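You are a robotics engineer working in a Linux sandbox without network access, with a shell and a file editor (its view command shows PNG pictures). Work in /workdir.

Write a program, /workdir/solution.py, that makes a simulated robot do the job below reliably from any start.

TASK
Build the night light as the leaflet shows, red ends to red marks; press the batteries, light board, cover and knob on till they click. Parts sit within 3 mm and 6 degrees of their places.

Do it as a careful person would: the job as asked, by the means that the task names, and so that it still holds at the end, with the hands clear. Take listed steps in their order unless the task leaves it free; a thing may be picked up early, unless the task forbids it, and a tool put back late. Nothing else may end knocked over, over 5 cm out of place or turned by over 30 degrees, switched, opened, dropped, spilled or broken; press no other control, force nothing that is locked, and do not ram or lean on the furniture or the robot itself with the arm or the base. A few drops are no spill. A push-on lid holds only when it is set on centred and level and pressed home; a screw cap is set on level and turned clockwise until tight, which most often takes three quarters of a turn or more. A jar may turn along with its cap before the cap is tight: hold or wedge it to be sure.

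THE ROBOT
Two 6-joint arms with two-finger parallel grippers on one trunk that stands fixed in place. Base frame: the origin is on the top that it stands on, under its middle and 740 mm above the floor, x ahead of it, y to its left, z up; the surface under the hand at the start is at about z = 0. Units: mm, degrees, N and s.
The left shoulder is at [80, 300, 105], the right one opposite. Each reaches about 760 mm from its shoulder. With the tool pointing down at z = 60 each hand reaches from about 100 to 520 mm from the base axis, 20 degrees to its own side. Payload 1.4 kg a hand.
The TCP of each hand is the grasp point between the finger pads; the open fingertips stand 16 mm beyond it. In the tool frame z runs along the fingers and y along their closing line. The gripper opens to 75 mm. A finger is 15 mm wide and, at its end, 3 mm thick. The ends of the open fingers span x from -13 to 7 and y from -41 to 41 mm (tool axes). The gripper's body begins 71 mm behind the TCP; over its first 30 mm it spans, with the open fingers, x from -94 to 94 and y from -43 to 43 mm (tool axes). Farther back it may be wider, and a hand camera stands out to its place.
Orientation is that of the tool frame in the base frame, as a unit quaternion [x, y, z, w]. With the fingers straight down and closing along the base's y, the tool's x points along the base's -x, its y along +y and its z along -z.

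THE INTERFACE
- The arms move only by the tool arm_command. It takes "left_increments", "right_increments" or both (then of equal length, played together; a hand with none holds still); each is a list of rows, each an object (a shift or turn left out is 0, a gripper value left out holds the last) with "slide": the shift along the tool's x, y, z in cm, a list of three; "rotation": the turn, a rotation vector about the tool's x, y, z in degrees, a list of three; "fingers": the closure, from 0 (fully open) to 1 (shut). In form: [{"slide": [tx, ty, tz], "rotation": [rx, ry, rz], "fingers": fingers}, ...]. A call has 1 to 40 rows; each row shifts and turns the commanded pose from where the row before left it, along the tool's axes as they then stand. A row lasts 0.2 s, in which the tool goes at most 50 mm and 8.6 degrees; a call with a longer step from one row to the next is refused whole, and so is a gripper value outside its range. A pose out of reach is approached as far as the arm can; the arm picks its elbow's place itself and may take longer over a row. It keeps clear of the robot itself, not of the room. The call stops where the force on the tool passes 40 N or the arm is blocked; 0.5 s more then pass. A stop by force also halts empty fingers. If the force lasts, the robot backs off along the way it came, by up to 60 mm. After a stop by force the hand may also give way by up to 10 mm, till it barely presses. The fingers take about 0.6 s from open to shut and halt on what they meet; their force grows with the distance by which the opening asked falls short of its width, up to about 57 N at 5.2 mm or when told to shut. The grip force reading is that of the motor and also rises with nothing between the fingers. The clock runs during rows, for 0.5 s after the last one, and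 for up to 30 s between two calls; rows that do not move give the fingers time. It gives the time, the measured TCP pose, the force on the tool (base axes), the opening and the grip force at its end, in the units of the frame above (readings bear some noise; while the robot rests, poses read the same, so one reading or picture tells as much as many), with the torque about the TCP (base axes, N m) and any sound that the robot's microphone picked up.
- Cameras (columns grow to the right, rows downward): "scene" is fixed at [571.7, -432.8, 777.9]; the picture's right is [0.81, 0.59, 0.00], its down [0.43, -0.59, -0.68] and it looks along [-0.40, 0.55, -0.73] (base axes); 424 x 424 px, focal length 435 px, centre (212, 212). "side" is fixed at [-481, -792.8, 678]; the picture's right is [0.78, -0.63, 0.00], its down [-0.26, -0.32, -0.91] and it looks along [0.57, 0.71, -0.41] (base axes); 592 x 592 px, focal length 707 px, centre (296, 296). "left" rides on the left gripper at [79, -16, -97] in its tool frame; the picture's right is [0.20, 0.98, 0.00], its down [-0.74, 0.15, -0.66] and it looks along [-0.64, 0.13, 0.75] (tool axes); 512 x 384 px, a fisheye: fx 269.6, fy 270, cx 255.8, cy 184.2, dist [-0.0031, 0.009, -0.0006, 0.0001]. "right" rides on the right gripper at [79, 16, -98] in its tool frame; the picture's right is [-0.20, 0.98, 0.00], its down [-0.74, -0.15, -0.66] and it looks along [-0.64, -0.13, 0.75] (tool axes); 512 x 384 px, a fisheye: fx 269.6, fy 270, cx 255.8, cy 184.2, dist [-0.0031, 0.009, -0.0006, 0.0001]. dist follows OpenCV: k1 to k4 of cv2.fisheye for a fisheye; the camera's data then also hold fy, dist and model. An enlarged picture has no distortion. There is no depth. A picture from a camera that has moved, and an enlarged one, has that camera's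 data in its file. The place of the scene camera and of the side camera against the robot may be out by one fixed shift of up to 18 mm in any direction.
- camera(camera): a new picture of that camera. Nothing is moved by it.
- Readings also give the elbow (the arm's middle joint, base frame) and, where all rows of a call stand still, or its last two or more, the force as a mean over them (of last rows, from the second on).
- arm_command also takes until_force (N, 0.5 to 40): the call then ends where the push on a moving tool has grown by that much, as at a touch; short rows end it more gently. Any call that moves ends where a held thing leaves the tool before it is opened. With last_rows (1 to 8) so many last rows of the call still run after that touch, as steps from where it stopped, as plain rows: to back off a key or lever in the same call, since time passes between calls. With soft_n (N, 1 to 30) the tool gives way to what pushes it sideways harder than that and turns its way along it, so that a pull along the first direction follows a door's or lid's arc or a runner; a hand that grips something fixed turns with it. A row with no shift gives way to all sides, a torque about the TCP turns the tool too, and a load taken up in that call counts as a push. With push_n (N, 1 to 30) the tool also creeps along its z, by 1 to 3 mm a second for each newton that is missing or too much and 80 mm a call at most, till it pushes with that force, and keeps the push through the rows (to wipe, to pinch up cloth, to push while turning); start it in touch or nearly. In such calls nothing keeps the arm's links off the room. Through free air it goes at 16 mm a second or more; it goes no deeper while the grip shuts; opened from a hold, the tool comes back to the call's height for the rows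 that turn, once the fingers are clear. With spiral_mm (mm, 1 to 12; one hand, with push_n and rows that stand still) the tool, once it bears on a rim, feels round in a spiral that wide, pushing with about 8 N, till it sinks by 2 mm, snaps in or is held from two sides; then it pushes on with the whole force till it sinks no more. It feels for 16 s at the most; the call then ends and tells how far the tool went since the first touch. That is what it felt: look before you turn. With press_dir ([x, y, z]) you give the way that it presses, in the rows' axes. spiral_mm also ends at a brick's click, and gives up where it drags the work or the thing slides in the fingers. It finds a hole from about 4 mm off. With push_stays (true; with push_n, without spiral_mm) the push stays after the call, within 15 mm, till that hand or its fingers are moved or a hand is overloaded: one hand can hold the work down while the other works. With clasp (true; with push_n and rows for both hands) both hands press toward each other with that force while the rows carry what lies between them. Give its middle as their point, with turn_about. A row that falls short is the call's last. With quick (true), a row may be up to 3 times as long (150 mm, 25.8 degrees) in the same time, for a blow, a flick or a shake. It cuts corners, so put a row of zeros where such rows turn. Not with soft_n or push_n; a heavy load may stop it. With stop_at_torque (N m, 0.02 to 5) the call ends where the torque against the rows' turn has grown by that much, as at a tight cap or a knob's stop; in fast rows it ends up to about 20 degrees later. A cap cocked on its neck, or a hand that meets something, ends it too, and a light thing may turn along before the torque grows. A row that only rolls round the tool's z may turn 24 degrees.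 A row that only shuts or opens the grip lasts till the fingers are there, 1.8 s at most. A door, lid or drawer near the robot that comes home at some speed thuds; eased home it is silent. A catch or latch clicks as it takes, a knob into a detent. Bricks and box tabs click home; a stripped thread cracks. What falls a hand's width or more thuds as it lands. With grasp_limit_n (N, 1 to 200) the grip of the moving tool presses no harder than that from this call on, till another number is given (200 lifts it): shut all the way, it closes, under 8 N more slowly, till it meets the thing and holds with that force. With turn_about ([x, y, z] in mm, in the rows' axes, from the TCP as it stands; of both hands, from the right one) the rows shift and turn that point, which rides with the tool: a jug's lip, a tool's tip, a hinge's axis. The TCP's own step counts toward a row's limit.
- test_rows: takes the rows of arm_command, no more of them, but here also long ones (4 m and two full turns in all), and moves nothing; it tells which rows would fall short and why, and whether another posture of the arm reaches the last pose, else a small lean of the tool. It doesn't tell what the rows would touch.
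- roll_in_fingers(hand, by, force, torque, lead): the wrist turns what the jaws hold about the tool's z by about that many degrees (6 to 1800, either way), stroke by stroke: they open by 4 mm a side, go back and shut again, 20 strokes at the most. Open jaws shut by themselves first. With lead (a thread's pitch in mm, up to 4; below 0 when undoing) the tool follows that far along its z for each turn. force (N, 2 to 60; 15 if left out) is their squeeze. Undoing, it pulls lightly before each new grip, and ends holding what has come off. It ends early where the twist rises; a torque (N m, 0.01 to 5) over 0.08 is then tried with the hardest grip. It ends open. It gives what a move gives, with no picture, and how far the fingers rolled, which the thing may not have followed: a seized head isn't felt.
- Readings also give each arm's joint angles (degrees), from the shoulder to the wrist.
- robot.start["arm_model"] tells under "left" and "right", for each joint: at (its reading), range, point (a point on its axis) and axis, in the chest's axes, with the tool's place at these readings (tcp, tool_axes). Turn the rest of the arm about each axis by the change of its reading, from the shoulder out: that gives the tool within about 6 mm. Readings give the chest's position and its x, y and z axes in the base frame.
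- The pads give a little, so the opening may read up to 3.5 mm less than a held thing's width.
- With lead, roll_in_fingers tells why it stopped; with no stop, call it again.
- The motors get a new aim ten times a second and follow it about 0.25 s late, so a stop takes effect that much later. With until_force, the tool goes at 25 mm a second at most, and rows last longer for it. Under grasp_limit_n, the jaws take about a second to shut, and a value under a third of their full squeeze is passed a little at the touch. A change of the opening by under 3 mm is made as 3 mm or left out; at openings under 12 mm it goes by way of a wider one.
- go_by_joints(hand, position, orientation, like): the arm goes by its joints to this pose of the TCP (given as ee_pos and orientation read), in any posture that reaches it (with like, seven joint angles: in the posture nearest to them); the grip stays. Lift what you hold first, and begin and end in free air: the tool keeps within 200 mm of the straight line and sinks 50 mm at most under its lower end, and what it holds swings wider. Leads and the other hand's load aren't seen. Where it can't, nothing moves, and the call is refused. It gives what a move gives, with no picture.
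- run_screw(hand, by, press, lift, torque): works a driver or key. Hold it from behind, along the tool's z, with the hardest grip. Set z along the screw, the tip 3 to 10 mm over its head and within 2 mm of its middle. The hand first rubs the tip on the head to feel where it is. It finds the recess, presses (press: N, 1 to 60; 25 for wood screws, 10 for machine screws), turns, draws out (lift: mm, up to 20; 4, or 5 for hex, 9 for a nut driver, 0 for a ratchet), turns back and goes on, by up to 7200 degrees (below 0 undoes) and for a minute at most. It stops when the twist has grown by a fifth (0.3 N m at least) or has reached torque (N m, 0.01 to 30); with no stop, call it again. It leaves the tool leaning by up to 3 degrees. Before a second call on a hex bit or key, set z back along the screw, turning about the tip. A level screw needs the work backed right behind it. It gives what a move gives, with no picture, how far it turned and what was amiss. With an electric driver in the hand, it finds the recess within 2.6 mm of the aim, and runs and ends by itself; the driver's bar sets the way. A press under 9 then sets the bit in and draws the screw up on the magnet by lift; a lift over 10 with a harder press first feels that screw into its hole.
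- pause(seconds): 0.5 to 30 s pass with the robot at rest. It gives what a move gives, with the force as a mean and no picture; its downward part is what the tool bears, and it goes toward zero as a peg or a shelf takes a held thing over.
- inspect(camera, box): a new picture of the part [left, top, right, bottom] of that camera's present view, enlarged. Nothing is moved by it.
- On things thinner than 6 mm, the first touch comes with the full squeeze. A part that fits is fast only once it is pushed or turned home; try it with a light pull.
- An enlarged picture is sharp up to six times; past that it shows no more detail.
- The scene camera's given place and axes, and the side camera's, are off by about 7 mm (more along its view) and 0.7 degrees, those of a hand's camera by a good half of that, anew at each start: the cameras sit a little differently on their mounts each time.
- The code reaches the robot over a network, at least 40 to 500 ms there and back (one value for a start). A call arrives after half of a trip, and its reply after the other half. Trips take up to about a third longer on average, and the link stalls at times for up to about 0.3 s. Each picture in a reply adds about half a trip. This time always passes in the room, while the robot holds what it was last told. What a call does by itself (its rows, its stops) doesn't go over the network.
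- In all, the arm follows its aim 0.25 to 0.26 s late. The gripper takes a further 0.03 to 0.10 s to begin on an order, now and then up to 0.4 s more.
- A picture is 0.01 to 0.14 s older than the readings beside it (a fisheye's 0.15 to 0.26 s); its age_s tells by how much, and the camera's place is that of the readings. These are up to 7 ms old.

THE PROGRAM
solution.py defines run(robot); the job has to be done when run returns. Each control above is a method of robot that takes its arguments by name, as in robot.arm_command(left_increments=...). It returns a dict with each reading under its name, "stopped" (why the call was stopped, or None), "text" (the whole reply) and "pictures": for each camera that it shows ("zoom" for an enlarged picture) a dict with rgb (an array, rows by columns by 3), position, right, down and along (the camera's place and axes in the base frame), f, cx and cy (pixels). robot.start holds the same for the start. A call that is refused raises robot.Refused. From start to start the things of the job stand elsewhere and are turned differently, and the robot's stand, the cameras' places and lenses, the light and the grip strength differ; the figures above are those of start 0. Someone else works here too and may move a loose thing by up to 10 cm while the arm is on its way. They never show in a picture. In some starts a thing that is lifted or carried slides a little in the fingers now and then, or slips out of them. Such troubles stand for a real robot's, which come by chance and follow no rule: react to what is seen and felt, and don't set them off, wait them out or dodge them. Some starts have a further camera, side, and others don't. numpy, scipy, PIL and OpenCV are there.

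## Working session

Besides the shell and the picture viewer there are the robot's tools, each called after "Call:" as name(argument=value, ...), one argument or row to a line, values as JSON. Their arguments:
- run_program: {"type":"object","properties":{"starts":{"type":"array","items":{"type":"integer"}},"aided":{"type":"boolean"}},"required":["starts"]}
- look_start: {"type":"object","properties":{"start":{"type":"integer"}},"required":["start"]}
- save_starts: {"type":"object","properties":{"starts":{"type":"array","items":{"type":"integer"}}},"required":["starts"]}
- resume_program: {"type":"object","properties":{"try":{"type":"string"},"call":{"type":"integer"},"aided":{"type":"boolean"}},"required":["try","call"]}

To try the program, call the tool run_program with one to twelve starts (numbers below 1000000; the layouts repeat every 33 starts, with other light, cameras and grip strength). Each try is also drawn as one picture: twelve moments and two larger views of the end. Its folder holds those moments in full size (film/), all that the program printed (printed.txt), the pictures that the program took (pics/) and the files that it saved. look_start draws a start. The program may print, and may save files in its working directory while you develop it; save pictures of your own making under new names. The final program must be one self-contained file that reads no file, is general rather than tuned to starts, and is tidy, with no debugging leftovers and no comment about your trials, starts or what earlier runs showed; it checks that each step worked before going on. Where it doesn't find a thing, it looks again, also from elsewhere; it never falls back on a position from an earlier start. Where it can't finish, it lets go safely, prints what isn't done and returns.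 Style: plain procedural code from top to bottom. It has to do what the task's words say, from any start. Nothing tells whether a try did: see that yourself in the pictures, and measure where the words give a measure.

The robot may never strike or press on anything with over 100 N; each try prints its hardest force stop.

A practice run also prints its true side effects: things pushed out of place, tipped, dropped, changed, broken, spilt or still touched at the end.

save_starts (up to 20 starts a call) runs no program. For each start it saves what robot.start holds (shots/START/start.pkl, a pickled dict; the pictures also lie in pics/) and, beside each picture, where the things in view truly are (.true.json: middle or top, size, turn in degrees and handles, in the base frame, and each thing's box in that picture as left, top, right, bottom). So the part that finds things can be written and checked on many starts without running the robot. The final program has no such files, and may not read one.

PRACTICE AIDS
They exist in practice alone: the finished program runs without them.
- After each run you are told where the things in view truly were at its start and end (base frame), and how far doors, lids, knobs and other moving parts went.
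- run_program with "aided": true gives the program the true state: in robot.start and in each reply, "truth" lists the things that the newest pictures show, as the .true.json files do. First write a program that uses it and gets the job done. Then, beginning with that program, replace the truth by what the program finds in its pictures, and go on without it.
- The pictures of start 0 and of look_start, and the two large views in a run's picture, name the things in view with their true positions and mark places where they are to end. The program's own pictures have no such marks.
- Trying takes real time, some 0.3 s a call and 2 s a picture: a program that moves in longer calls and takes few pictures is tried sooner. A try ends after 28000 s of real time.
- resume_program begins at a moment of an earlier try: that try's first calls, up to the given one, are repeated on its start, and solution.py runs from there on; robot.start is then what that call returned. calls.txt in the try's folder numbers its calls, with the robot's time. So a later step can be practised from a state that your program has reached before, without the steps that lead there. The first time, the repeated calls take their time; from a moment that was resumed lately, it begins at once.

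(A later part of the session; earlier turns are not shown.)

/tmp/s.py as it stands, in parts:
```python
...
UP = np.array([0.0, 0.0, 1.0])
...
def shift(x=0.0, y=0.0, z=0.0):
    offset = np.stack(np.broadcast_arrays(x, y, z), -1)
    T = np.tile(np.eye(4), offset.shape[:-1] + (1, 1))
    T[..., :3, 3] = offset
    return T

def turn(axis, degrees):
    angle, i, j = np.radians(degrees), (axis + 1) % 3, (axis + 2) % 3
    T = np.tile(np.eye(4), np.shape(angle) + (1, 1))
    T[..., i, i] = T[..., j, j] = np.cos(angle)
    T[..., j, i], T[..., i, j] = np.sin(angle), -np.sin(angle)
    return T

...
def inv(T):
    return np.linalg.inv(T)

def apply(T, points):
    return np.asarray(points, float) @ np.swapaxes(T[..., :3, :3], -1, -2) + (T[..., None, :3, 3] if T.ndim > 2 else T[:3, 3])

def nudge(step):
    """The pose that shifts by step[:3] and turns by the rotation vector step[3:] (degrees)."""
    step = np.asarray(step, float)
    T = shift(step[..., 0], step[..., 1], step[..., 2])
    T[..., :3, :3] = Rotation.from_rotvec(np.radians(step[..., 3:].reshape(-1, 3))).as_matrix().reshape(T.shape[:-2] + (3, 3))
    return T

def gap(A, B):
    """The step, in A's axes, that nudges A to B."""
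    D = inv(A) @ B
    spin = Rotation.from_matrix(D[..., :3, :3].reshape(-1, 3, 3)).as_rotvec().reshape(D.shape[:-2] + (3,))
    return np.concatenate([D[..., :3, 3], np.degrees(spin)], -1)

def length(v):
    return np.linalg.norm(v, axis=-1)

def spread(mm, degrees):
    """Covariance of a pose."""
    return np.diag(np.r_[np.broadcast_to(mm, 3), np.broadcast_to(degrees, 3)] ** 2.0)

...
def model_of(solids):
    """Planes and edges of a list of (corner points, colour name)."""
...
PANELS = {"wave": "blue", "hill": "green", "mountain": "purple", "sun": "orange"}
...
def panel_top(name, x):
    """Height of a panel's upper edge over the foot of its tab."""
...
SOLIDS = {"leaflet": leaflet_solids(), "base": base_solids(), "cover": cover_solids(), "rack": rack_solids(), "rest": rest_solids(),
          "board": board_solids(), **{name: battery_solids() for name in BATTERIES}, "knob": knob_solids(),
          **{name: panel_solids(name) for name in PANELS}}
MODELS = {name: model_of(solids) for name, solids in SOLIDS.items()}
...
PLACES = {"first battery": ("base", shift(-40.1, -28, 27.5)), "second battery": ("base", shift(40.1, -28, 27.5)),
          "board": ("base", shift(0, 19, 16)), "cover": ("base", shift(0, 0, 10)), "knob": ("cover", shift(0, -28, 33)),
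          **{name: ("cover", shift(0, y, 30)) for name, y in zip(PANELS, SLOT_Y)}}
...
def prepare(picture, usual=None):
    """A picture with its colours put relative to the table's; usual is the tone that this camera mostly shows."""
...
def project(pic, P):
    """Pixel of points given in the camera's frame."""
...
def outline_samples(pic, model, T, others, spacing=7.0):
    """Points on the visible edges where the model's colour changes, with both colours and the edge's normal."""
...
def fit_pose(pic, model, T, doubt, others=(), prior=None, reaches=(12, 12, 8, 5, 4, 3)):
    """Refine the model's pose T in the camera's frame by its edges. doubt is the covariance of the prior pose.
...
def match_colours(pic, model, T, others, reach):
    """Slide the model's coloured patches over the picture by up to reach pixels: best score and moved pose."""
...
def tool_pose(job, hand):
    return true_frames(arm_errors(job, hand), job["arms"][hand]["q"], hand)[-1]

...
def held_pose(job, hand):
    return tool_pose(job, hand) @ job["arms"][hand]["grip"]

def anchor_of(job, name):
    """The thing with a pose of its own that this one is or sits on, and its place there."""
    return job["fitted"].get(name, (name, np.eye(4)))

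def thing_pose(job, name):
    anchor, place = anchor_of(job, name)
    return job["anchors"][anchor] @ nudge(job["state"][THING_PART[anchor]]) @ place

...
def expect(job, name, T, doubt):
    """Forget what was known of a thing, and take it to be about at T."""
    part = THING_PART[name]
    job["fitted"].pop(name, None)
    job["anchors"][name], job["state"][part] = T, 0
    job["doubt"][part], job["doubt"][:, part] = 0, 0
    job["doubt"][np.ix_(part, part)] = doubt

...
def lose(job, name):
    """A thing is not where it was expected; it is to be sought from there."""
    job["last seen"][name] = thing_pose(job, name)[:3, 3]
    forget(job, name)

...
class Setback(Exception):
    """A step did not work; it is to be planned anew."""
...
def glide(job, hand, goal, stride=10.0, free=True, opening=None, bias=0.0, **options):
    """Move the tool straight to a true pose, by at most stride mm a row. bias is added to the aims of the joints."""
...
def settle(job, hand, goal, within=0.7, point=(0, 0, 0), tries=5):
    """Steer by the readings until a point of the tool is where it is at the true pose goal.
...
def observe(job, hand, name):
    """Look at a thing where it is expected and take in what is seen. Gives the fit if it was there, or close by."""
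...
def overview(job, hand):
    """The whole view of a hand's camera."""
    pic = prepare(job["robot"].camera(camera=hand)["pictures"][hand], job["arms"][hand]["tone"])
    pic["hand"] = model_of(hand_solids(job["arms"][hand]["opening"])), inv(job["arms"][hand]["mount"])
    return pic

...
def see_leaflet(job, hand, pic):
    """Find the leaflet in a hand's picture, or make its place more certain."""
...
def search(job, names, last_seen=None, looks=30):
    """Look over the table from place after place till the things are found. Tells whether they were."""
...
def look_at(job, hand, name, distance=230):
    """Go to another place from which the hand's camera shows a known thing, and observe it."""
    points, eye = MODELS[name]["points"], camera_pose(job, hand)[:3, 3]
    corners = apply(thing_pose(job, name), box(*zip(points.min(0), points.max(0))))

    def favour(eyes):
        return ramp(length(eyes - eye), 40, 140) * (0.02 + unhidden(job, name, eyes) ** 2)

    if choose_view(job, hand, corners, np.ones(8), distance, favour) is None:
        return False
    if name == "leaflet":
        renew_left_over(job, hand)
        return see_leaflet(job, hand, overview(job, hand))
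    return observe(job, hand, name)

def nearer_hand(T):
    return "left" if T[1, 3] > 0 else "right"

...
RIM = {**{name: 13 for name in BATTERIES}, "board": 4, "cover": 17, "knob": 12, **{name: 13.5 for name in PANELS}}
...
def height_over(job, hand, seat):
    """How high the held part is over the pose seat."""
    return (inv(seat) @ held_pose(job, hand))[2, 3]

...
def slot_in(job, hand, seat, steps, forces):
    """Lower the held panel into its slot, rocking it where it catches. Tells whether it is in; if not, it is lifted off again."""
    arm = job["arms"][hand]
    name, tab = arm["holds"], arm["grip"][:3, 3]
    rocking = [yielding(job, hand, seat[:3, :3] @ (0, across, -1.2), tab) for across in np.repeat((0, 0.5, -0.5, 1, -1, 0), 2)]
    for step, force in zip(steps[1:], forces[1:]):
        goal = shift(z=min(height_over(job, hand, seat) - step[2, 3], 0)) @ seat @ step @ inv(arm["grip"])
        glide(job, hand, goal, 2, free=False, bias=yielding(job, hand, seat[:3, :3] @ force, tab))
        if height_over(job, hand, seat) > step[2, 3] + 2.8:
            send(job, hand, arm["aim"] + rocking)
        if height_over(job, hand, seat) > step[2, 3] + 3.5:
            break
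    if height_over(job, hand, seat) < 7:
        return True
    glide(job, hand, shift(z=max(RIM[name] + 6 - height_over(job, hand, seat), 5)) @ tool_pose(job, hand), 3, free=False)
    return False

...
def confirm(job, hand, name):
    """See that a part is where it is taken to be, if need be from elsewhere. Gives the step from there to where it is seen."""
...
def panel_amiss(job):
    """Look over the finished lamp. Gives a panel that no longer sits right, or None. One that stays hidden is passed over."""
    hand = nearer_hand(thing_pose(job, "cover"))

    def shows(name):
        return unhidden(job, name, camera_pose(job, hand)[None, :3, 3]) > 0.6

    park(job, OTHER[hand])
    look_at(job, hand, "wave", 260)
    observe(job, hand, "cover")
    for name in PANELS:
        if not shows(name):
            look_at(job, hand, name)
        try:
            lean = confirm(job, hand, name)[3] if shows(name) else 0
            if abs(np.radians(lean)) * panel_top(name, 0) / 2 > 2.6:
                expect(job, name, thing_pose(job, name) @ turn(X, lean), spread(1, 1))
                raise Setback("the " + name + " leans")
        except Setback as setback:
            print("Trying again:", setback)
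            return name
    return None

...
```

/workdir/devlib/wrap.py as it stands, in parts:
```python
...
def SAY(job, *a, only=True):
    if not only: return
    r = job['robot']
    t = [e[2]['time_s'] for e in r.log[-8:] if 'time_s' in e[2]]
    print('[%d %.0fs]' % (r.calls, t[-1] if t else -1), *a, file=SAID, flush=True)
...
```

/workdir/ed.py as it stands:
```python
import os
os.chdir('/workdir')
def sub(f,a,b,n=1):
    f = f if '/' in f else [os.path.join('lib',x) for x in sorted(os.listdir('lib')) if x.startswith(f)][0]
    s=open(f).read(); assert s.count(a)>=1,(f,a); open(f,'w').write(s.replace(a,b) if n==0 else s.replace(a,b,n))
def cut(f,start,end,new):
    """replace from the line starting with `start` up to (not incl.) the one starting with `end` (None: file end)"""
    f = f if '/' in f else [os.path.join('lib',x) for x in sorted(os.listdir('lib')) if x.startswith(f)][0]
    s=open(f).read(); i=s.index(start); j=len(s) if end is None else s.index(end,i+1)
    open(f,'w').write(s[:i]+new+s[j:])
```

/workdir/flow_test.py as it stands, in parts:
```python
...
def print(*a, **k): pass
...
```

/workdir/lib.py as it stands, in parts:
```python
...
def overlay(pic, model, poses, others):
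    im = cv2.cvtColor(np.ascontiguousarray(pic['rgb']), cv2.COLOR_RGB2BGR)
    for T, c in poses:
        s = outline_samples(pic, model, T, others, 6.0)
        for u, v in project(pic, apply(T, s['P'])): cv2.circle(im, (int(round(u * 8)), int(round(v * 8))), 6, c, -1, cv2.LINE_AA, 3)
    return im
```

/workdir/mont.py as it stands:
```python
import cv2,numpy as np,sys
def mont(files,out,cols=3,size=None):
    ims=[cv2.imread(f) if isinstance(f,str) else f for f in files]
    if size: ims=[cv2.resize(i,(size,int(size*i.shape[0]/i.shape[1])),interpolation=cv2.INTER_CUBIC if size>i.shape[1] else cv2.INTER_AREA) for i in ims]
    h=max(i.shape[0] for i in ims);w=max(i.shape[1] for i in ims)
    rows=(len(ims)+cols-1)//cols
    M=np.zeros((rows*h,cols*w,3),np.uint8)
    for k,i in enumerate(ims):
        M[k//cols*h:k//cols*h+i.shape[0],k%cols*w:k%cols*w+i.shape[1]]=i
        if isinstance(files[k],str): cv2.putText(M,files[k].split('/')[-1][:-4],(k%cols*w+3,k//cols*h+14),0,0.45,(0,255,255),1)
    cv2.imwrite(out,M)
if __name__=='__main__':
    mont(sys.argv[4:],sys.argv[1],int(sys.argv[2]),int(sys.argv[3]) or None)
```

```bash
cd /workdir && grep -n "def fit_pose" -A62 lib/30_vision.py; grep -n "def prepare" -A22 lib/30_vision.py; cat devlib/wrap.py | head -90; cat build.sh
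```

```text
199:def fit_pose(pic, model, T, doubt, others=(), prior=None, reaches=(12, 12, 8, 5, 4, 3)):
200-    """Refine the model's pose T in the camera's frame by its edges. doubt is the covariance of the prior pose.
201-
202-    Gives the pose, its covariance, the share of its edge points that were found, and their number; also the step
203-    from there to the pose that the edges alone tell, with its covariance (noise)."""
204-    prior = T if prior is None else prior
205-    known, close = inv(doubt), max(1.5, 0.3 * pic["f"] / length(T[:3, 3]))
206-    for n, reach in enumerate(reaches):
207-        if n % 2 == 0:
208-            samples = outline_samples(pic, model, T, others)
209-        if len(samples["P"]) < 8:
210-            return {"pose": prior, "doubt": doubt, "share": 0.0, "count": 0}
211-        uv, J = edge_slopes(pic, T, samples["P"], samples["normal"])
212-        offset, sure = find_edges(pic, samples, uv, reach)
213-        step, pull = np.zeros(6), gap(T, prior)
214-        for scale in (reach, 0.6 * reach, max(0.4 * reach, close), max(0.4 * reach, close)):
215-            weight = sure * np.maximum(1 - ((offset - J @ step) / (1.5 * scale)) ** 2, 0) ** 2
216-            weight *= min(1.0, 80.0 / (weight.sum() + 1e-9))
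217-            total = known + J.T @ (weight[:, None] * J)
218-            step = np.linalg.solve(total, known @ pull + J.T @ (weight * offset))
219-        T = T @ nudge(step)
220-        found = (sure > 0.2) & (np.abs(offset - J @ step) < close)
221-    noise = inv(total - known + 1e-5 * np.eye(6))
222-    return {"pose": T, "doubt": inv(total), "share": float(found.mean()), "count": int(found.sum()),
223-            "step": noise @ J.T @ (weight * (offset - J @ step)), "noise": noise}
224-
225-
226-def match_colours(pic, model, T, others, reach):
227-    """Slide the model's coloured patches over the picture by up to reach pixels: best score and moved pose."""
228-    uv = project(pic, apply(T, model["points"]))
229-    low, high = uv.min(0), uv.max(0)
230-    rim = 0.15 * max(high - low)
231-    low, high = np.maximum(low - rim, -reach), np.minimum(high + rim, pic["size"] + reach)
232-    if (high - low).min() < 4:
233-        return 0.0, T
234-    cell = max(1.0, np.sqrt(np.prod(high - low) / 1500))
235-    grid = np.stack(np.meshgrid(np.arange(low[0], high[0], cell), np.arange(low[1], high[1], cell)), -1)
236-    _, solid = cast_rays(model, T, rays(pic, grid).reshape(-1, 3))
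237-    label = np.where(solid >= 0, model["colour"][solid], -1).reshape(grid.shape[:2])
238-    n = int(np.ceil(reach / cell))
239-    wide = np.stack(np.meshgrid(*(low[k] + cell * np.arange(-n, label.shape[1 - k] + n) for k in (0, 1))), -1)
240-    behind = colours_along(others, rays(pic, wide).reshape(-1, 3))[0] > length(apply(T, model["points"])).min()
241-    seen = (inside(pic, wide) & behind.reshape(wide.shape[:2])).astype(np.float32)
242-    score, shares = np.zeros((2 * n + 1, 2 * n + 1)), 0.0
243-    for colour in np.unique(label[label >= 0]):
244-        area = (label == colour).astype(np.float32)
245-        ring = cv2.dilate(area, np.ones((7, 7))) - area
246-        like = sample(colour_map(pic, colour, round(0.5 * cell + 0.5)), wide) * seen
247-        means = [cv2.matchTemplate(like, m, cv2.TM_CCORR) / (cv2.matchTemplate(seen, m, cv2.TM_CCORR) + 0.25 * m.sum() + 1)
248-                 for m in (area, ring)]
249-        share = min(area.sum(), 25.0) * (1.0 if TONES[colour, 3] or NAMES[colour] == "dark" else 0.3)
250-        score += 1.25 * share * (means[0] - means[1])
251-        shares += share
252-    if not shares:
253-        return 0.0, T
254-    v, u = np.unravel_index(score.argmax(), score.shape)
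255-    middle = (low + high) / 2
256-    a, b = rays(pic, middle), rays(pic, middle + cell * np.array([u - n, v - n]))
257-    return float(score.max() / shares), nudge(np.r_[0, 0, 0, np.degrees(np.cross(a, b))]) @ T
258-
259-
21:def prepare(picture, usual=None):
22-    """A picture with its colours put relative to the table's; usual is the tone that this camera mostly shows."""
23-    pic = dict(picture)
24-    rgb = np.ascontiguousarray(picture["rgb"])
25-    tone = table_tone(rgb)
26-    if usual is not None and (length(tone[:2] - usual[:2]) > 0.06 or abs(tone[2] - usual[2]) > 0.35):
27-        tone = usual
28-    smooth = cv2.GaussianBlur(rgb.astype(np.float32), (0, 0), 0.7)
29-    pic["tone"] = tone
30-    pic["feature"] = log_colour(smooth) - tone
31-    pic["balanced"] = smooth * np.exp(-np.array([tone[0], 0, tone[1]], np.float32) - tone[2])
32-    pic["size"], pic["open"] = np.array(rgb.shape[1::-1]), np.ones(rgb.shape[:2], np.float32)
33-    pic["camera"] = pose(np.array([picture["right"], picture["down"], picture["along"]]).T, picture["position"])
34-    return pic
35-
36-
37-def project(pic, P):
38-    """Pixel of points given in the camera's frame."""
39-    P = np.asarray(P, float)
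40-    if pic.get("model") == "fisheye":
41-        r = np.hypot(P[..., 0], P[..., 1]) + 1e-9
42-        a = np.arctan2(r, P[..., 2])
43-        k = a * np.polyval(np.r_[pic["dist"][::-1], 1.0], np.minimum(a * a, 2.0)) / r


# ---------------------------------------------------------------- development wrapper
import pickle, time, traceback, sys
np.set_printoptions(precision=1, suppress=True, linewidth=200)
TRUE = {'lamp base': 'base', 'slotted cover': 'cover', 'panel rack': 'rack', 'light board': 'board', 'battery': 'first battery', 'dimmer knob': 'knob', 'battery rest': 'rest', 'leaflet': 'leaflet', **{p + ' panel': p for p in PANELS}}
SAID = open('said.txt', 'w')
DEV = {'n': 0, 'traces': []}
def true_pose(t):
    return shift(*t['centre'][:2], t['foot_top_z'][0] + (7.1 if t['name'] == 'battery' else 0)) @ turn(Z, t['yaw'])
class Logged:
    def __init__(self, robot):
        self.r = robot; self.log = []; self.start = robot.start; self.Refused = robot.Refused; self.calls = 0; self.last = robot.start
        self.log.append(('start', {}, self.strip(robot.start), 0))
    def strip(self, r):
        d = {k: v for k, v in r.items() if k != 'pictures'}
        d['pictures'] = {k: {a: b for a, b in p.items() if a != 'rgb'} for k, p in r.get('pictures', {}).items()}
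        return d
    def __getattr__(self, name):
        f = getattr(self.r, name)
        def call(**kw):
            t = time.time()
            r = f(**kw)
            self.calls += 1; self.last = r
            self.log.append((name, kw, self.strip(r), time.time() - t))
            return r
        return call
def SAY(job, *a, only=True):
    if not only: return
    r = job['robot']
    t = [e[2]['time_s'] for e in r.log[-8:] if 'time_s' in e[2]]
    print('[%d %.0fs]' % (r.calls, t[-1] if t else -1), *a, file=SAID, flush=True)
def overlay(pic, model, poses, others):
    im = cv2.cvtColor(np.ascontiguousarray(pic['rgb']), cv2.COLOR_RGB2BGR)
    for T, c in poses:
        try:
            s = outline_samples(pic, model, T, others, 6.0)
            for u, v in project(pic, apply(T, s['P'])): cv2.circle(im, (int(round(u * 8)), int(round(v * 8))), 6, c, -1, cv2.LINE_AA, 3)
        except Exception: pass
    return im
def TRACE(job, tag, model, pic, T, fit, others, label):
    DEV['n'] += 1
    SAY(job, '  #%d %s %s share %.2f n %d odd %.0f moved' % (DEV['n'], tag, label, fit['share'], fit['count'], fit.get('oddness', -1)), gap(T, fit['pose']))
    im = overlay(pic, model, [(T, (255, 0, 255)), (fit['pose'], (0, 255, 0))], others)
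    cv2.putText(im, '%d %s %s %.2f' % (DEV['n'], tag, label, fit['share']), (4, 16), 0, 0.55, (0, 255, 255), 2)
    cv2.imwrite('t%03d.jpg' % DEV['n'], im, [cv2.IMWRITE_JPEG_QUALITY, 80])
    DEV['traces'].append({'n': DEV['n'], 'call': job['robot'].calls, 'tag': tag, 'name': label, 'T': T, 'fit': fit, 'q': {h: a['q'] for h, a in job['arms'].items()},
                          'mount': {h: a['mount'] for h, a in job['arms'].items()}, 'tone': pic['tone'],
                          'others': [(next((k for k, m in MODELS.items() if m is o), 'hand'), P) for o, P in others],
                          'opening': {h: a['opening'] for h, a in job['arms'].items()}})
def KEEP(job, tag):
    DEV.setdefault('jobs', {})[(job['robot'].calls, tag)] = pickle.dumps({k: ({h: {a: ({x: y for x, y in b.items() if isinstance(x, str) and x not in ('rgb', 'feature', 'balanced')} if a == 'lens' else b) for a, b in arm.items()} for h, arm in v.items()} if k == 'arms' else v) for k, v in job.items() if k not in ('robot', 'fixed')})
real_run = run
def run(robot):
    r = Logged(robot); t = time.process_time()
    try:
        real_run(r)
    except Exception:
        traceback.print_exc(file=sys.stdout)
    finally:
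        print('calls', r.calls, 'cpu %.0f' % (time.process_time() - t))
        pickle.dump({'log': r.log, **DEV}, open('log.pkl', 'wb'))
#!/bin/bash
# build.sh dev [extra.py]  |  build.sh final
cd /workdir
if [ "$1" = final ]; then cat lib/*.py | grep -v -E '^\s*(TRACE|SAY|KEEP)\(' | cat -s > /tmp/s.py; python3 - <<'PY'
import re
s=''.join(open(f).read() for f in sorted(__import__('glob').glob('/workdir/lib/*.py')))
s=re.sub(r'^[ ]*(TRACE|SAY|KEEP)\(.*\n','',s,flags=re.M)
open('/workdir/solution.py','w').write(s.rstrip()+'\n')
PY
else cat lib/*.py $2 devlib/wrap.py > solution.py; fi
python3 -m py_compile solution.py && wc -l solution.py
```

```bash
cd /workdir && cat > t.py <<'E'
from lib import *
R='/workdir/runs/070_start203/pics/'
def load(n, tone=None):
    p=json.load(open(R+'%d_zoom.json'%n)); p['rgb']=cv2.imread(R+'%d_zoom.png'%n)[...,::-1]
    return prepare(p,tone)
tone=load(303)['tone']
cover=shift(420,281,10)@turn(Z,-83)
parts=[(p,c) for p,c in SOLIDS['cover'][:-4]]+[(apply(PLACES[k][1],p),c) for k in ('knob','wave','hill','mountain') for p,c in SOLIDS[k]]
M=model_of(parts)
ims=[];out={}
rng=np.random.default_rng(0)
for n in (301,311,313,316,329,332,336,338,340):
    pic=load(n,tone)
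    T0=inv(pic['camera'])@cover
    sunT=lambda T:T@shift(-6,45.7,32)
    best=None
    for k in range(14):
        S=nudge(np.r_[rng.normal(0,6,3),rng.normal(0,2,3)]*(k>0))@T0
        S=match_colours(pic,M,S,[],60)[1]
        f=fit_pose(pic,M,S,spread(10,4),[],reaches=(24,18,14,10,8,5,4,3))
        if best is None or f['share']*f['count']>best['share']*best['count']: best=f
    T=best['pose']
    poses=[(T,(0,255,0))]
    im=overlay(pic,M,poses,[])
    print(n,'cover share %.2f n %d'%(best['share'],best['count']),'cam in cover',inv(T)[:3,3], 'read err',gap(inv(T0),inv(T)))
    if n>301:
        fs=[]
        for y in (30,35.5,41,46):
          for x in (-6,0,6):
            for z in ((32,) if n>=329 else (45,55,65,75)):
              f=fit_pose(pic,MODELS['sun'],T@shift(x,y,z),spread(6,3),[(M,T)],reaches=(14,10,8,5,4,3)); fs.append(f)
        f=max(fs,key=lambda f:f['share']*f['count'])
        print('   sun share %.2f n %d'%(f['share'],f['count']),gap(T@PLACES['sun'][1],f['pose']))
        s=outline_samples(pic,MODELS['sun'],f['pose'],[(M,T)],6.0)
        for u,v in project(pic,apply(f['pose'],s['P'])): cv2.circle(im,(int(u),int(v)),1,(255,0,255),-1)
        out[n]=(T,f['pose'])
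    cv2.imwrite('/tmp/o%d.png'%n,im); ims.append('/tmp/o%d.png'%n)
pickle.dump(out,open('/tmp/o203.pkl','wb'))
E
time timeout 400 python3 t.py; rm -f v/*.png; python3 mont.py v/a.png 3 500 /tmp/o3{01,11,13,16,29,32,36,38,40}.png
```

```text
301 cover share 0.76 n 334 cam in cover [-142.71    5.9   214.32] read err [ 0.93  3.2   4.6   0.16 -1.65 -0.19]
311 cover share 0.63 n 252 cam in cover [-79.82   7.44 223.52] read err [ 0.8   3.7   4.96  0.97 -1.76 -0.24]
   sun share 0.88 n 81 [-2.71 -1.21 15.08  2.08  0.68  0.34]
313 cover share 0.69 n 254 cam in cover [-78.39   8.48 230.74] read err [ 0.89  3.5   3.99  0.98 -1.54 -0.21]
   sun share 0.84 n 86 [-1.02  1.96 22.84  2.88  0.65  0.1 ]
316 cover share 0.61 n 219 cam in cover [-89.3    8.48 218.14] read err [ 0.8   3.44  5.84  0.71 -1.76 -0.43]
   sun share 0.89 n 85 [ 6.25 -0.95 19.18  1.92 -5.31  0.22]
329 cover share 0.61 n 247 cam in cover [-84.6   21.98 224.53] read err [ 0.93  3.21  1.01  0.43 -1.45 -0.06]
   sun share 0.73 n 87 [-6.17 11.47  2.91  1.87 -0.37 -0.25]
332 cover share 0.82 n 294 cam in cover [  64.67 -125.32  264.67] read err [-2.47 -0.43  2.56  0.19 -0.05  2.38]
   sun share 0.80 n 40 [-5.19 11.58  2.49  2.27 -0.03 -0.76]
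336 cover share 0.96 n 256 cam in cover [  64.19 -119.28  268.21] read err [-1.94  5.9   5.74  1.92 -0.09  2.21]
   sun share 0.85 n 76 [-5.61 11.24  0.83  1.17 -0.02 -0.45]
338 cover share 0.86 n 244 cam in cover [-76.93 -47.04 300.08] read err [-0.22  5.72  6.18  1.19 -2.07  1.06]
   sun share 0.99 n 83 [-5.1  11.61  1.02  1.66  0.26 -0.19]
340 cover share 0.89 n 223 cam in cover [ 87.35 -48.31 307.07] read err [ 2.76 -0.9   5.51  0.15 -2.48  1.63]
   sun share 0.99 n 91 [-5.19 11.34  1.41  1.66 -0.14 -0.47]
real	0m23.611s
user	0m45.391s
sys	0m1.210s
```

View /workdir/v/a.png

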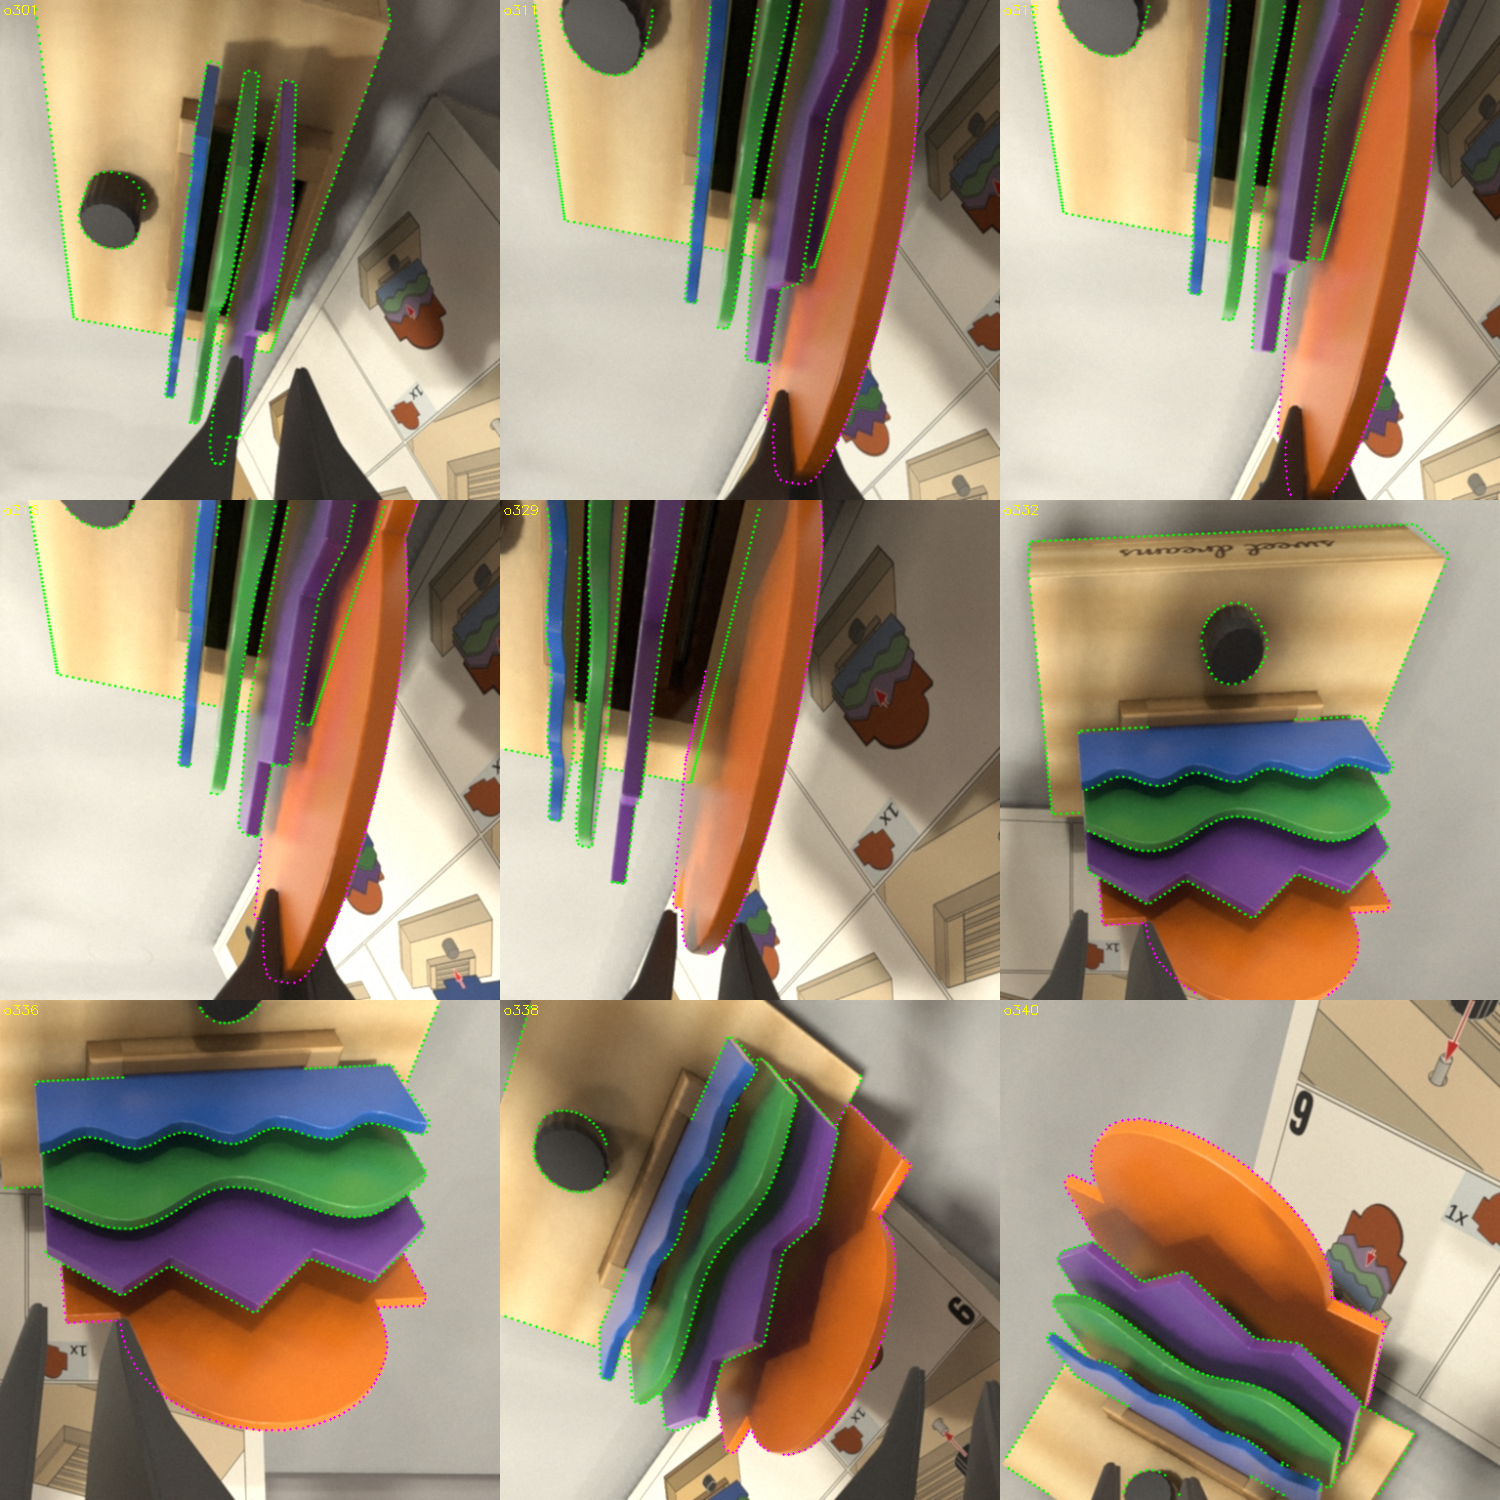

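```bash
cd /workdir && cat > t.py <<'E'
import glob,re,numpy as np
np.set_printoptions(precision=1,suppress=True,linewidth=200)
rows=[]
for f in sorted(glob.glob('runs/0[4-6]*/said.txt')):
    last=None;n=0
    for l in open(f):
        m=re.search(r'\] +(down|rocked) (wave|hill|mountain|sun) \[([^\]]*)\]',l)
        if m: last=(m.group(2),[float(v) for v in m.group(3).split()]); continue
        if last:
            rows.append((f.split('/')[1],last[0],*last[1][:3])); last=None
ok=[r for r in rows if r[4]<7]
A=np.array([r[2:] for r in ok]); print(len(rows),len(ok))
for k in range(3): print('xyz'[k],np.percentile(A[:,k],[0,1,5,50,95,99,100]))
for r in ok:
    if abs(r[2])>4 or abs(r[3])>3 or r[4]>4: print(r)
print('not in');
for r in rows:
    if r[4]>=7: print(r)
E
python3 t.py | head -90; grep -n "look_at(" lib/*.py; cat devlib/exp16.py
```

```text
409 402
x [-4.9 -3.3 -1.4 -0.2  1.4  3.3  8.1]
y [-3.8 -1.8 -1.2 -0.2  1.4  1.9  2.4]
z [-2.  -1.7 -1.3 -0.5  1.7  2.5  5.3]
('041_start85', 'sun', -1.8, -3.7, 2.1)
('049_start111', 'mountain', 5.5, -0.6, 2.4)
('050_start126', 'mountain', -4.9, 0.6, 1.9)
('050_start126', 'sun', 8.1, 1.7, 1.5)
('053_start146', 'sun', 4.1, 0.6, 1.6)
('053_start154', 'sun', -1.2, -0.1, 5.3)
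('068_start114', 'sun', -1.5, -3.8, 0.2)
not in
('042_start86', 'sun', -5.8, 3.1, 16.3)
('043_start100', 'sun', -0.5, -0.2, 12.2)
('050_start130', 'sun', 0.1, -0.1, 14.3)
('052_start135', 'hill', 6.0, -1.5, 17.3)
('053_start146', 'sun', 1.2, 0.4, 12.5)
('056_start177', 'wave', -4.8, -0.3, 15.1)
('056_start177', 'wave', 1.4, 1.2, 14.5)
lib/58_search.py:186:        if not any(look_at(job, hand, name) for _ in range(2)):
lib/58_search.py:284:def look_at(job, hand, name, distance=230):
lib/58_search.py:311:    any(look_at(job, nearer_hand(thing_pose(job, "leaflet")), "leaflet", 450) for _ in range(3))
lib/70_handling.py:41:    if not look_at(job, hand, anchor):
lib/70_handling.py:395:        fit = fit or look_at(job, hand, name)
lib/70_handling.py:444:    look_at(job, hand, "wave", 260)
lib/70_handling.py:448:            look_at(job, hand, name)


plain_panel_amiss = panel_amiss
DONE = []
def panel_amiss(job):
    """practice only: once the lamp is built, lose a panel on purpose so that it is searched and fitted anew"""
    found = plain_panel_amiss(job)
    if found or DONE:
        return found
    DONE.append(1)
    n = int(abs(job['robot'].start['left_ee_pos'][2]) * 10) % 6
    name = ('sun', 'sun', 'mountain', 'sun', 'hill', 'sun')[n]
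    print('forced loss of', name, 'at call', job['robot'].calls)
    SAY(job, '===== forced', name); KEEP(job, 'forced')
    lose(job, name)
    return name
```

```bash
cd /workdir && grep -n "def see_fallen" -B2 -A62 lib/58_search.py; grep -n "def glide" -A40 lib/55_motion.py
```

```text
175-
176-
177:def see_fallen(job, hand, pic, name):
178-    """Find a fallen part in a hand's picture, and make sure of its pose from elsewhere.
179-
180-    A panel that was last seen at one of its slots may stand there, mostly hidden by the others."""
181-    ends, known = (np.eye(4), shift(z=17) @ turn(X, 180) if name == "knob" else turn(Z, 180)), thing_poses(job)
182-    slots = [known[holder] @ place for holder, place in (PLACES[name], RACKED[name]) if holder in known] if name in PANELS else []
183-    standing = [T for T in slots if length(T[:3, 3] - job["last seen"][name]) < 50]
184-    fallen = [T @ end for T in spot_fallen(job, hand, pic, name) for end in ends]
185-    if any(guesses and make_out(job, hand, name, guesses, True) for guesses in (standing, fallen)):
186-        if not any(look_at(job, hand, name) for _ in range(2)):
187-            forget(job, name)
188-
189-
190-def see_standing(job, hand, pic, name):
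191-    """Find a thing on the table in a hand's picture.
192-
193-    Gives for each spot of the ground how well it shows, and how much it looks like the thing."""
194-    mask_known(job, hand, pic, ["rest"])
195-    local, size = apply(inv(camera_pose(job, hand)), GROUND), 10 + MARKS[name][2]
196-    uv = project(pic, local)
197-    shown = inside(pic, uv, size) * sample(cv2.erode(pic["open"], np.ones((size, size))), uv[None])[0]
198-    hints = np.zeros(len(GROUND))
199-    count, yaws, near_by = (12, [0], [0]) if name == "knob" else (4, np.arange(0, 360, 15), (0, -12, 12, 180, 168, 192))
200-    for score, poses in match_marks(job, hand, pic, name, marks_in(job, hand, pic, name)[:count], turn(Z, yaws))[:2]:
201-        SAY(job, '  mark', name, poses[0][:2, 3], '%.2f' % score)
202-        if score > 0.09 and make_out(job, hand, name, poses[0] @ turn(Z, near_by)):
203-            break
204-        hints = np.maximum(hints, ramp(score, 0.1, 0.7) * around(poses[0][:3, 3], 60))
205-    return shown * ramp(length(local), 800, 500), hints
206-
207-
208-def see_leaflet(job, hand, pic):
209-    """Find the leaflet in a hand's picture, or make its place more certain."""
210-    mask_known(job, hand, pic, ["leaflet"])
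211-    camera = camera_pose(job, hand)
212-    if "leaflet" in job["anchors"]:
213-        T, score = refine_leaflet(pic, inv(camera) @ thing_pose(job, "leaflet"), 18.0, 5.0, job["random"])
214-    else:
215-        T, score = spot_leaflet(pic, camera, job["random"])
216-    SAY(job, '  leaflet', hand, '%.2f' % score, (camera @ T)[:3, 3])
217-    if score < 0.65:
218-        return False
219-    if "leaflet" not in job["anchors"]:
220-        place_leaflet(job, camera @ T)
221-    return believe(job, hand, "leaflet", {"pose": T, "step": np.zeros(6), "noise": spread(6, 1.5)})
222-
223-
224-def place_leaflet(job, T):
225-    expect(job, "leaflet", shift(*T[:2, 3]) @ turn(Z, np.degrees(np.arctan2(T[1, 0], T[0, 0]))), lying_doubt("leaflet", 25, 4))
226-    job["known ground"] = np.vstack([job["known ground"], T[:2, 3]])
227-
228-
229-def find_leaflet(job):
230-    """Try the fixed cameras for the leaflet."""
231-    for camera in ("scene", "side"):
232-        if camera in job["robot"].start["pictures"] and "leaflet" not in job["anchors"]:
233-            pic = prepare(job["robot"].camera(camera=camera)["pictures"][camera])
234-            T, score = spot_leaflet(pic, pic["camera"], job["random"])
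235-            SAY(job, '  leaflet', camera, '%.2f' % score, (pic["camera"] @ T)[:3, 3])
236-            if score > 0.65:
237-                place_leaflet(job, pic["camera"] @ T)
238-
239-
69:def glide(job, hand, goal, stride=10.0, free=True, opening=None, bias=0.0, **options):
70-    """Move the tool straight to a true pose, by at most stride mm a row. bias is added to the aims of the joints."""
71-    arm, start = job["arms"][hand], tool_pose(job, hand)
72-    step, before = gap(start, goal), arm["q"]
73-    count = int(max(length(step[:3]) / stride, length(step[3:]) / 3)) + 1
74-    path = true_joints(arm_errors(job, hand), start @ nudge(step * np.arange(1, count + 1)[:, None] / count), hand)
75-    path += arm["droop"] + bias + FRICTION * np.clip((path - before) / 0.25, -1, 1)
76-    lead = np.linspace(arm["aim"], path[0], 2 + int(np.abs(path[0] - arm["aim"]).max() / 3))[1:-1]
77-    through = send(job, hand, np.vstack([lead, path, path[-1], path[-1]]), opening, **options)
78-    if free and through:
79-        learn_droop(arm, arm["q"] - before)
80-    return through
81-
82-
83-def settle(job, hand, goal, within=0.7, point=(0, 0, 0), tries=5):
84-    """Steer by the readings until a point of the tool is where it is at the true pose goal.
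85-
86-    An arm with a nearly straight elbow lands less surely, so it has further tries to come at least close."""
87-    stretched = job["arms"][hand]["q"][2] < 55
88-    for allowed in [within] * tries + [max(within, 2.0)] * (4 if stretched else 0):
89-        miss = gap(tool_pose(job, hand) @ shift(*point), goal @ shift(*point))
90-        if length(miss[:3]) < allowed and length(miss[3:]) < 0.8:
91-            return
92-        glide(job, hand, goal)
93-    SAY(job, '    unsettled', miss)
94-
95-
96-def swing(job, hand, stops, stride=35.0, **options):
97-    """Move by the joints through these stops. Tells whether the arm got there."""
98-    arm, joints = job["arms"][hand], []
99-    q = arm["aim"]
100-    for stop in np.array(stops) + arm["droop"]:
101-        path = frames(np.linspace(q, stop, 41), hand)[-1]
102-        steps = gap(path[:-1], path[1:])
103-        count = int(1.5 * 40 * max(length(steps[:, :3]).max() / stride, length(steps[:, 3:]).max() / 8)) + 1
104-        ease = np.arange(1, count + 1) / count
105-        joints += list(q + (stop - q) * (ease ** 2 * (3 - 2 * ease))[:, None])
106-        moved, q = stop - q, stop
107-    if send(job, hand, np.array(joints + joints[-1:]), **options):
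108-        learn_droop(arm, moved / 5)
109-    return np.abs(q - arm["q"]).max() < 4
```

```bash
cd /workdir && cat > t.py <<'E'
from lib import *
import re
out=[]
for f in sorted(glob.glob('runs/0[4-6]*/said.txt')):
    if '068' in f: continue
    L=open(f).read().split('\n')
    # the final check = observes after the last 'down' line
    k=max([i for i,l in enumerate(L) if ' down ' in l] or [0])
    first=True
    for l in L[k:]:
        m=re.search(r'(observe|UNSEEN) (wave|hill|mountain|sun) share (\S+) n (\d+) odd (\S+) moved \[([^\]]*)\]',l)
        if m:
            if first: first=False; continue
            v=np.array([float(x) for x in m.group(6).split()]); h=panel_top(m.group(2),0)/2
            d=v[:3]+np.cross(np.radians(v[3:]),(0,0,h))
            out.append((f.split('/')[1],m.group(1),m.group(2),float(m.group(5)),length(d),d))
S=[o for o in out if o[1]=='observe']; print(len(out),len(S))
print(np.percentile([o[4] for o in S],[50,90,95,99,100]))
for o in S:
    if o[4]>4: print(o)
print('unseen'); [print(o) for o in out if o[1]!='observe'][:0]
E
python3 t.py | head -50
```

```text
410 392
[0.66 1.65 2.25 3.99 6.04]
('042_start94', 'observe', 'wave', 10.0, np.float64(6.035008788082214), array([-0.87,  5.04, -3.2 ]))
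('042_start94', 'observe', 'sun', 4.0, np.float64(4.826253740067458), array([-0.58,  3.38, -3.4 ]))
('045_start96', 'observe', 'wave', 6.0, np.float64(4.1477181245968655), array([ 1.6 , -1.76, -3.4 ]))
('052_start138', 'observe', 'wave', 4.0, np.float64(4.608906459291293), array([ 0.46,  0.88, -4.5 ]))
unseen
('040_start48', 'UNSEEN', 'wave', -1.0, np.float64(0.0), array([0., 0., 0.]))
('041_start85', 'UNSEEN', 'wave', -1.0, np.float64(0.0), array([0., 0., 0.]))
('041_start88', 'UNSEEN', 'hill', -1.0, np.float64(8.570515828794004), array([-5.3 , -6.59, -1.4 ]))
('041_start88', 'UNSEEN', 'hill', -1.0, np.float64(0.698549252239445), array([-0.45,  0.54,  0.  ]))
('041_start90', 'UNSEEN', 'wave', -1.0, np.float64(0.0), array([0., 0., 0.]))
('041_start90', 'UNSEEN', 'wave', -1.0, np.float64(0.0), array([0., 0., 0.]))
('041_start90', 'UNSEEN', 'wave', -1.0, np.float64(0.35190091242461213), array([ 0.31, -0.16,  0.  ]))
('041_start90', 'UNSEEN', 'wave', -1.0, np.float64(0.0), array([0., 0., 0.]))
('041_start92', 'UNSEEN', 'wave', -1.0, np.float64(0.4871008116660343), array([ 0.04,  0.44, -0.2 ]))
('041_start93', 'UNSEEN', 'wave', -1.0, np.float64(0.0), array([0., 0., 0.]))
('042_start94', 'UNSEEN', 'wave', 39.0, np.float64(8.753971812263346), array([ 1.29, -7.27, -4.7 ]))
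('043_start101', 'UNSEEN', 'hill', -1.0, np.float64(13.125854256655664), array([12.  , -5.15,  1.3 ]))
('043_start106', 'UNSEEN', 'mountain', -1.0, np.float64(0.6520377463014596), array([ 0.34, -0.25,  0.5 ]))
('050_start127', 'UNSEEN', 'sun', 34.0, np.float64(2.640499850013784), array([-1.13, -2.38,  0.2 ]))
('052_start132', 'UNSEEN', 'hill', 64.0, np.float64(4.047073701531386), array([0.36, 4.02, 0.3 ]))
('052_start138', 'UNSEEN', 'hill', 61.0, np.float64(4.452194274064806), array([0.15, 4.11, 1.7 ]))
('053_start151', 'UNSEEN', 'mountain', -1.0, np.float64(0.47088660931371135), array([ 0.23, -0.36,  0.2 ]))
('053_start151', 'UNSEEN', 'mountain', -1.0, np.float64(3.304403791555548), array([ 0.75,  2.6 , -1.9 ]))
```

```bash
cd /workdir && rm -rf /tmp/lib_069 && cp -r lib /tmp/lib_069 && cat > t.py <<'E'
from ed import *
sub('70','''    """Lower the held panel into its slot, rocking it where it catches. Tells whether it is in; if not, it is lifted off again."""
''','''    """Lower the held panel into its slot, rocking it where it catches. Tells whether it is in; if not, it is lifted off again.

    A tab that skids off the rim can go down beside the slot, so the depth alone does not tell."""
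''')
sub('70','''    if height_over(job, hand, seat) < 7:
        return True
''','''    _, across, height = (inv(seat) @ held_pose(job, hand))[:3, 3]
    if height < 7 and abs(across) < 5.5:
        return True
''')
sub('70','''    glide(job, hand, shift(z=max(RIM[name] + 6 - height_over(job, hand, seat), 5)) @ tool_pose(job, hand), 3, free=False)
''','''    glide(job, hand, shift(z=max(RIM[name] + 6 - height, 5)) @ tool_pose(job, hand), 3, free=False)
''')
sub('70','''            lean = confirm(job, hand, name)[3] if shows(name) else 0
            if abs(np.radians(lean)) * panel_top(name, 0) / 2 > 2.6:
                expect(job, name, thing_pose(job, name) @ turn(X, lean), spread(1, 1))
                raise Setback("the " + name + " leans")
''','''            miss, middle = confirm(job, hand, name) if shows(name) else np.zeros(6), UP * panel_top(name, 0) / 2
            if length(miss[:3] + np.cross(np.radians(miss[3:]), middle)) > 7.5:
                lose(job, name)
                raise Setback("the " + name + " is not in its slot")
            if abs(np.radians(miss[3])) * middle[Z] > 2.6:
                expect(job, name, thing_pose(job, name) @ turn(X, miss[3]), spread(1, 1))
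                raise Setback("the " + name + " leans")
''')
sub('58','''    """Go to another place from which the hand's camera shows a known thing, and observe it."""
''','''    """Go to another place from which the hand's camera shows a known thing, and observe it.

    A panel is judged against what it stands in, so that is observed first."""
''')
sub('58','''        return see_leaflet(job, hand, overview(job, hand))
    return observe(job, hand, name)
''','''        return see_leaflet(job, hand, overview(job, hand))
    if name in PANELS and name in job["fitted"]:
        observe(job, hand, anchor_of(job, name)[0])
    return observe(job, hand, name)
''')
sub('70','''    look_at(job, hand, "wave", 260)
    observe(job, hand, "cover")
''','''    look_at(job, hand, "wave", 260)
''')
E
python3 t.py && cat > devlib/exp17.py <<'E'


plain_slot_in = slot_in
DONE = []
def slot_in(job, hand, seat, steps, forces):
    """aided practice only: send the sun down behind the slotted block once"""
    arm = job['arms'][hand]
    if 'truth' not in job['robot'].start or arm['holds'] != 'sun' or DONE or seat[2, 3] < 30:
        return plain_slot_in(job, hand, seat, steps, forces)
    DONE.append(1)
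    mode = int(abs(job['robot'].start['left_ee_pos'][2]) * 10) % 3 > 0
    off = shift(-4, 11.3, 0) @ turn(X, 1.5)
    print('forced behind the block,', 'unnoticed by slot_in' if mode else 'slot_in may notice', 'at call', job['robot'].calls)
    SAY(job, '===== forced', mode)
    glide(job, hand, seat @ off @ steps[0] @ inv(arm['grip']), 3)
    settle(job, hand, seat @ off @ steps[0] @ inv(arm['grip']), 0.6, arm['grip'][:3, 3])
    if mode:
        return plain_slot_in(job, hand, seat @ off @ shift(z=2), steps, forces)
    return plain_slot_in(job, hand, seat, off @ steps, forces)
E
diff -r /tmp/lib_069 lib; grep -n "^UP\|UP =" lib/*.py; ./build.sh dev devlib/exp17.py
```

```text
diff -r /tmp/lib_069/58_search.py lib/58_search.py
285c285,287
<     """Go to another place from which the hand's camera shows a known thing, and observe it."""
---
>     """Go to another place from which the hand's camera shows a known thing, and observe it.
> 
>     A panel is judged against what it stands in, so that is observed first."""
296a299,300
>     if name in PANELS and name in job["fitted"]:
>         observe(job, hand, anchor_of(job, name)[0])
diff -r /tmp/lib_069/70_handling.py lib/70_handling.py
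282c282,284
<     """Lower the held panel into its slot, rocking it where it catches. Tells whether it is in; if not, it is lifted off again."""
---
>     """Lower the held panel into its slot, rocking it where it catches. Tells whether it is in; if not, it is lifted off again.
> 
>     A tab that skids off the rim can go down beside the slot, so the depth alone does not tell."""
295c297,298
<     if height_over(job, hand, seat) < 7:
---
>     _, across, height = (inv(seat) @ held_pose(job, hand))[:3, 3]
>     if height < 7 and abs(across) < 5.5:
297c300
<     glide(job, hand, shift(z=max(RIM[name] + 6 - height_over(job, hand, seat), 5)) @ tool_pose(job, hand), 3, free=False)
---
>     glide(job, hand, shift(z=max(RIM[name] + 6 - height, 5)) @ tool_pose(job, hand), 3, free=False)
445d447
<     observe(job, hand, "cover")
450,452c452,457
<             lean = confirm(job, hand, name)[3] if shows(name) else 0
<             if abs(np.radians(lean)) * panel_top(name, 0) / 2 > 2.6:
<                 expect(job, name, thing_pose(job, name) @ turn(X, lean), spread(1, 1))
---
>             miss, middle = confirm(job, hand, name) if shows(name) else np.zeros(6), UP * panel_top(name, 0) / 2
>             if length(miss[:3] + np.cross(np.radians(miss[3:]), middle)) > 7.5:
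>                 lose(job, name)
>                 raise Setback("the " + name + " is not in its slot")
>             if abs(np.radians(miss[3])) * middle[Z] > 2.6:
>                 expect(job, name, thing_pose(job, name) @ turn(X, miss[3]), spread(1, 1))
lib/10_geometry.py:16:UP = np.array([0.0, 0.0, 1.0])
2437 solution.py
```

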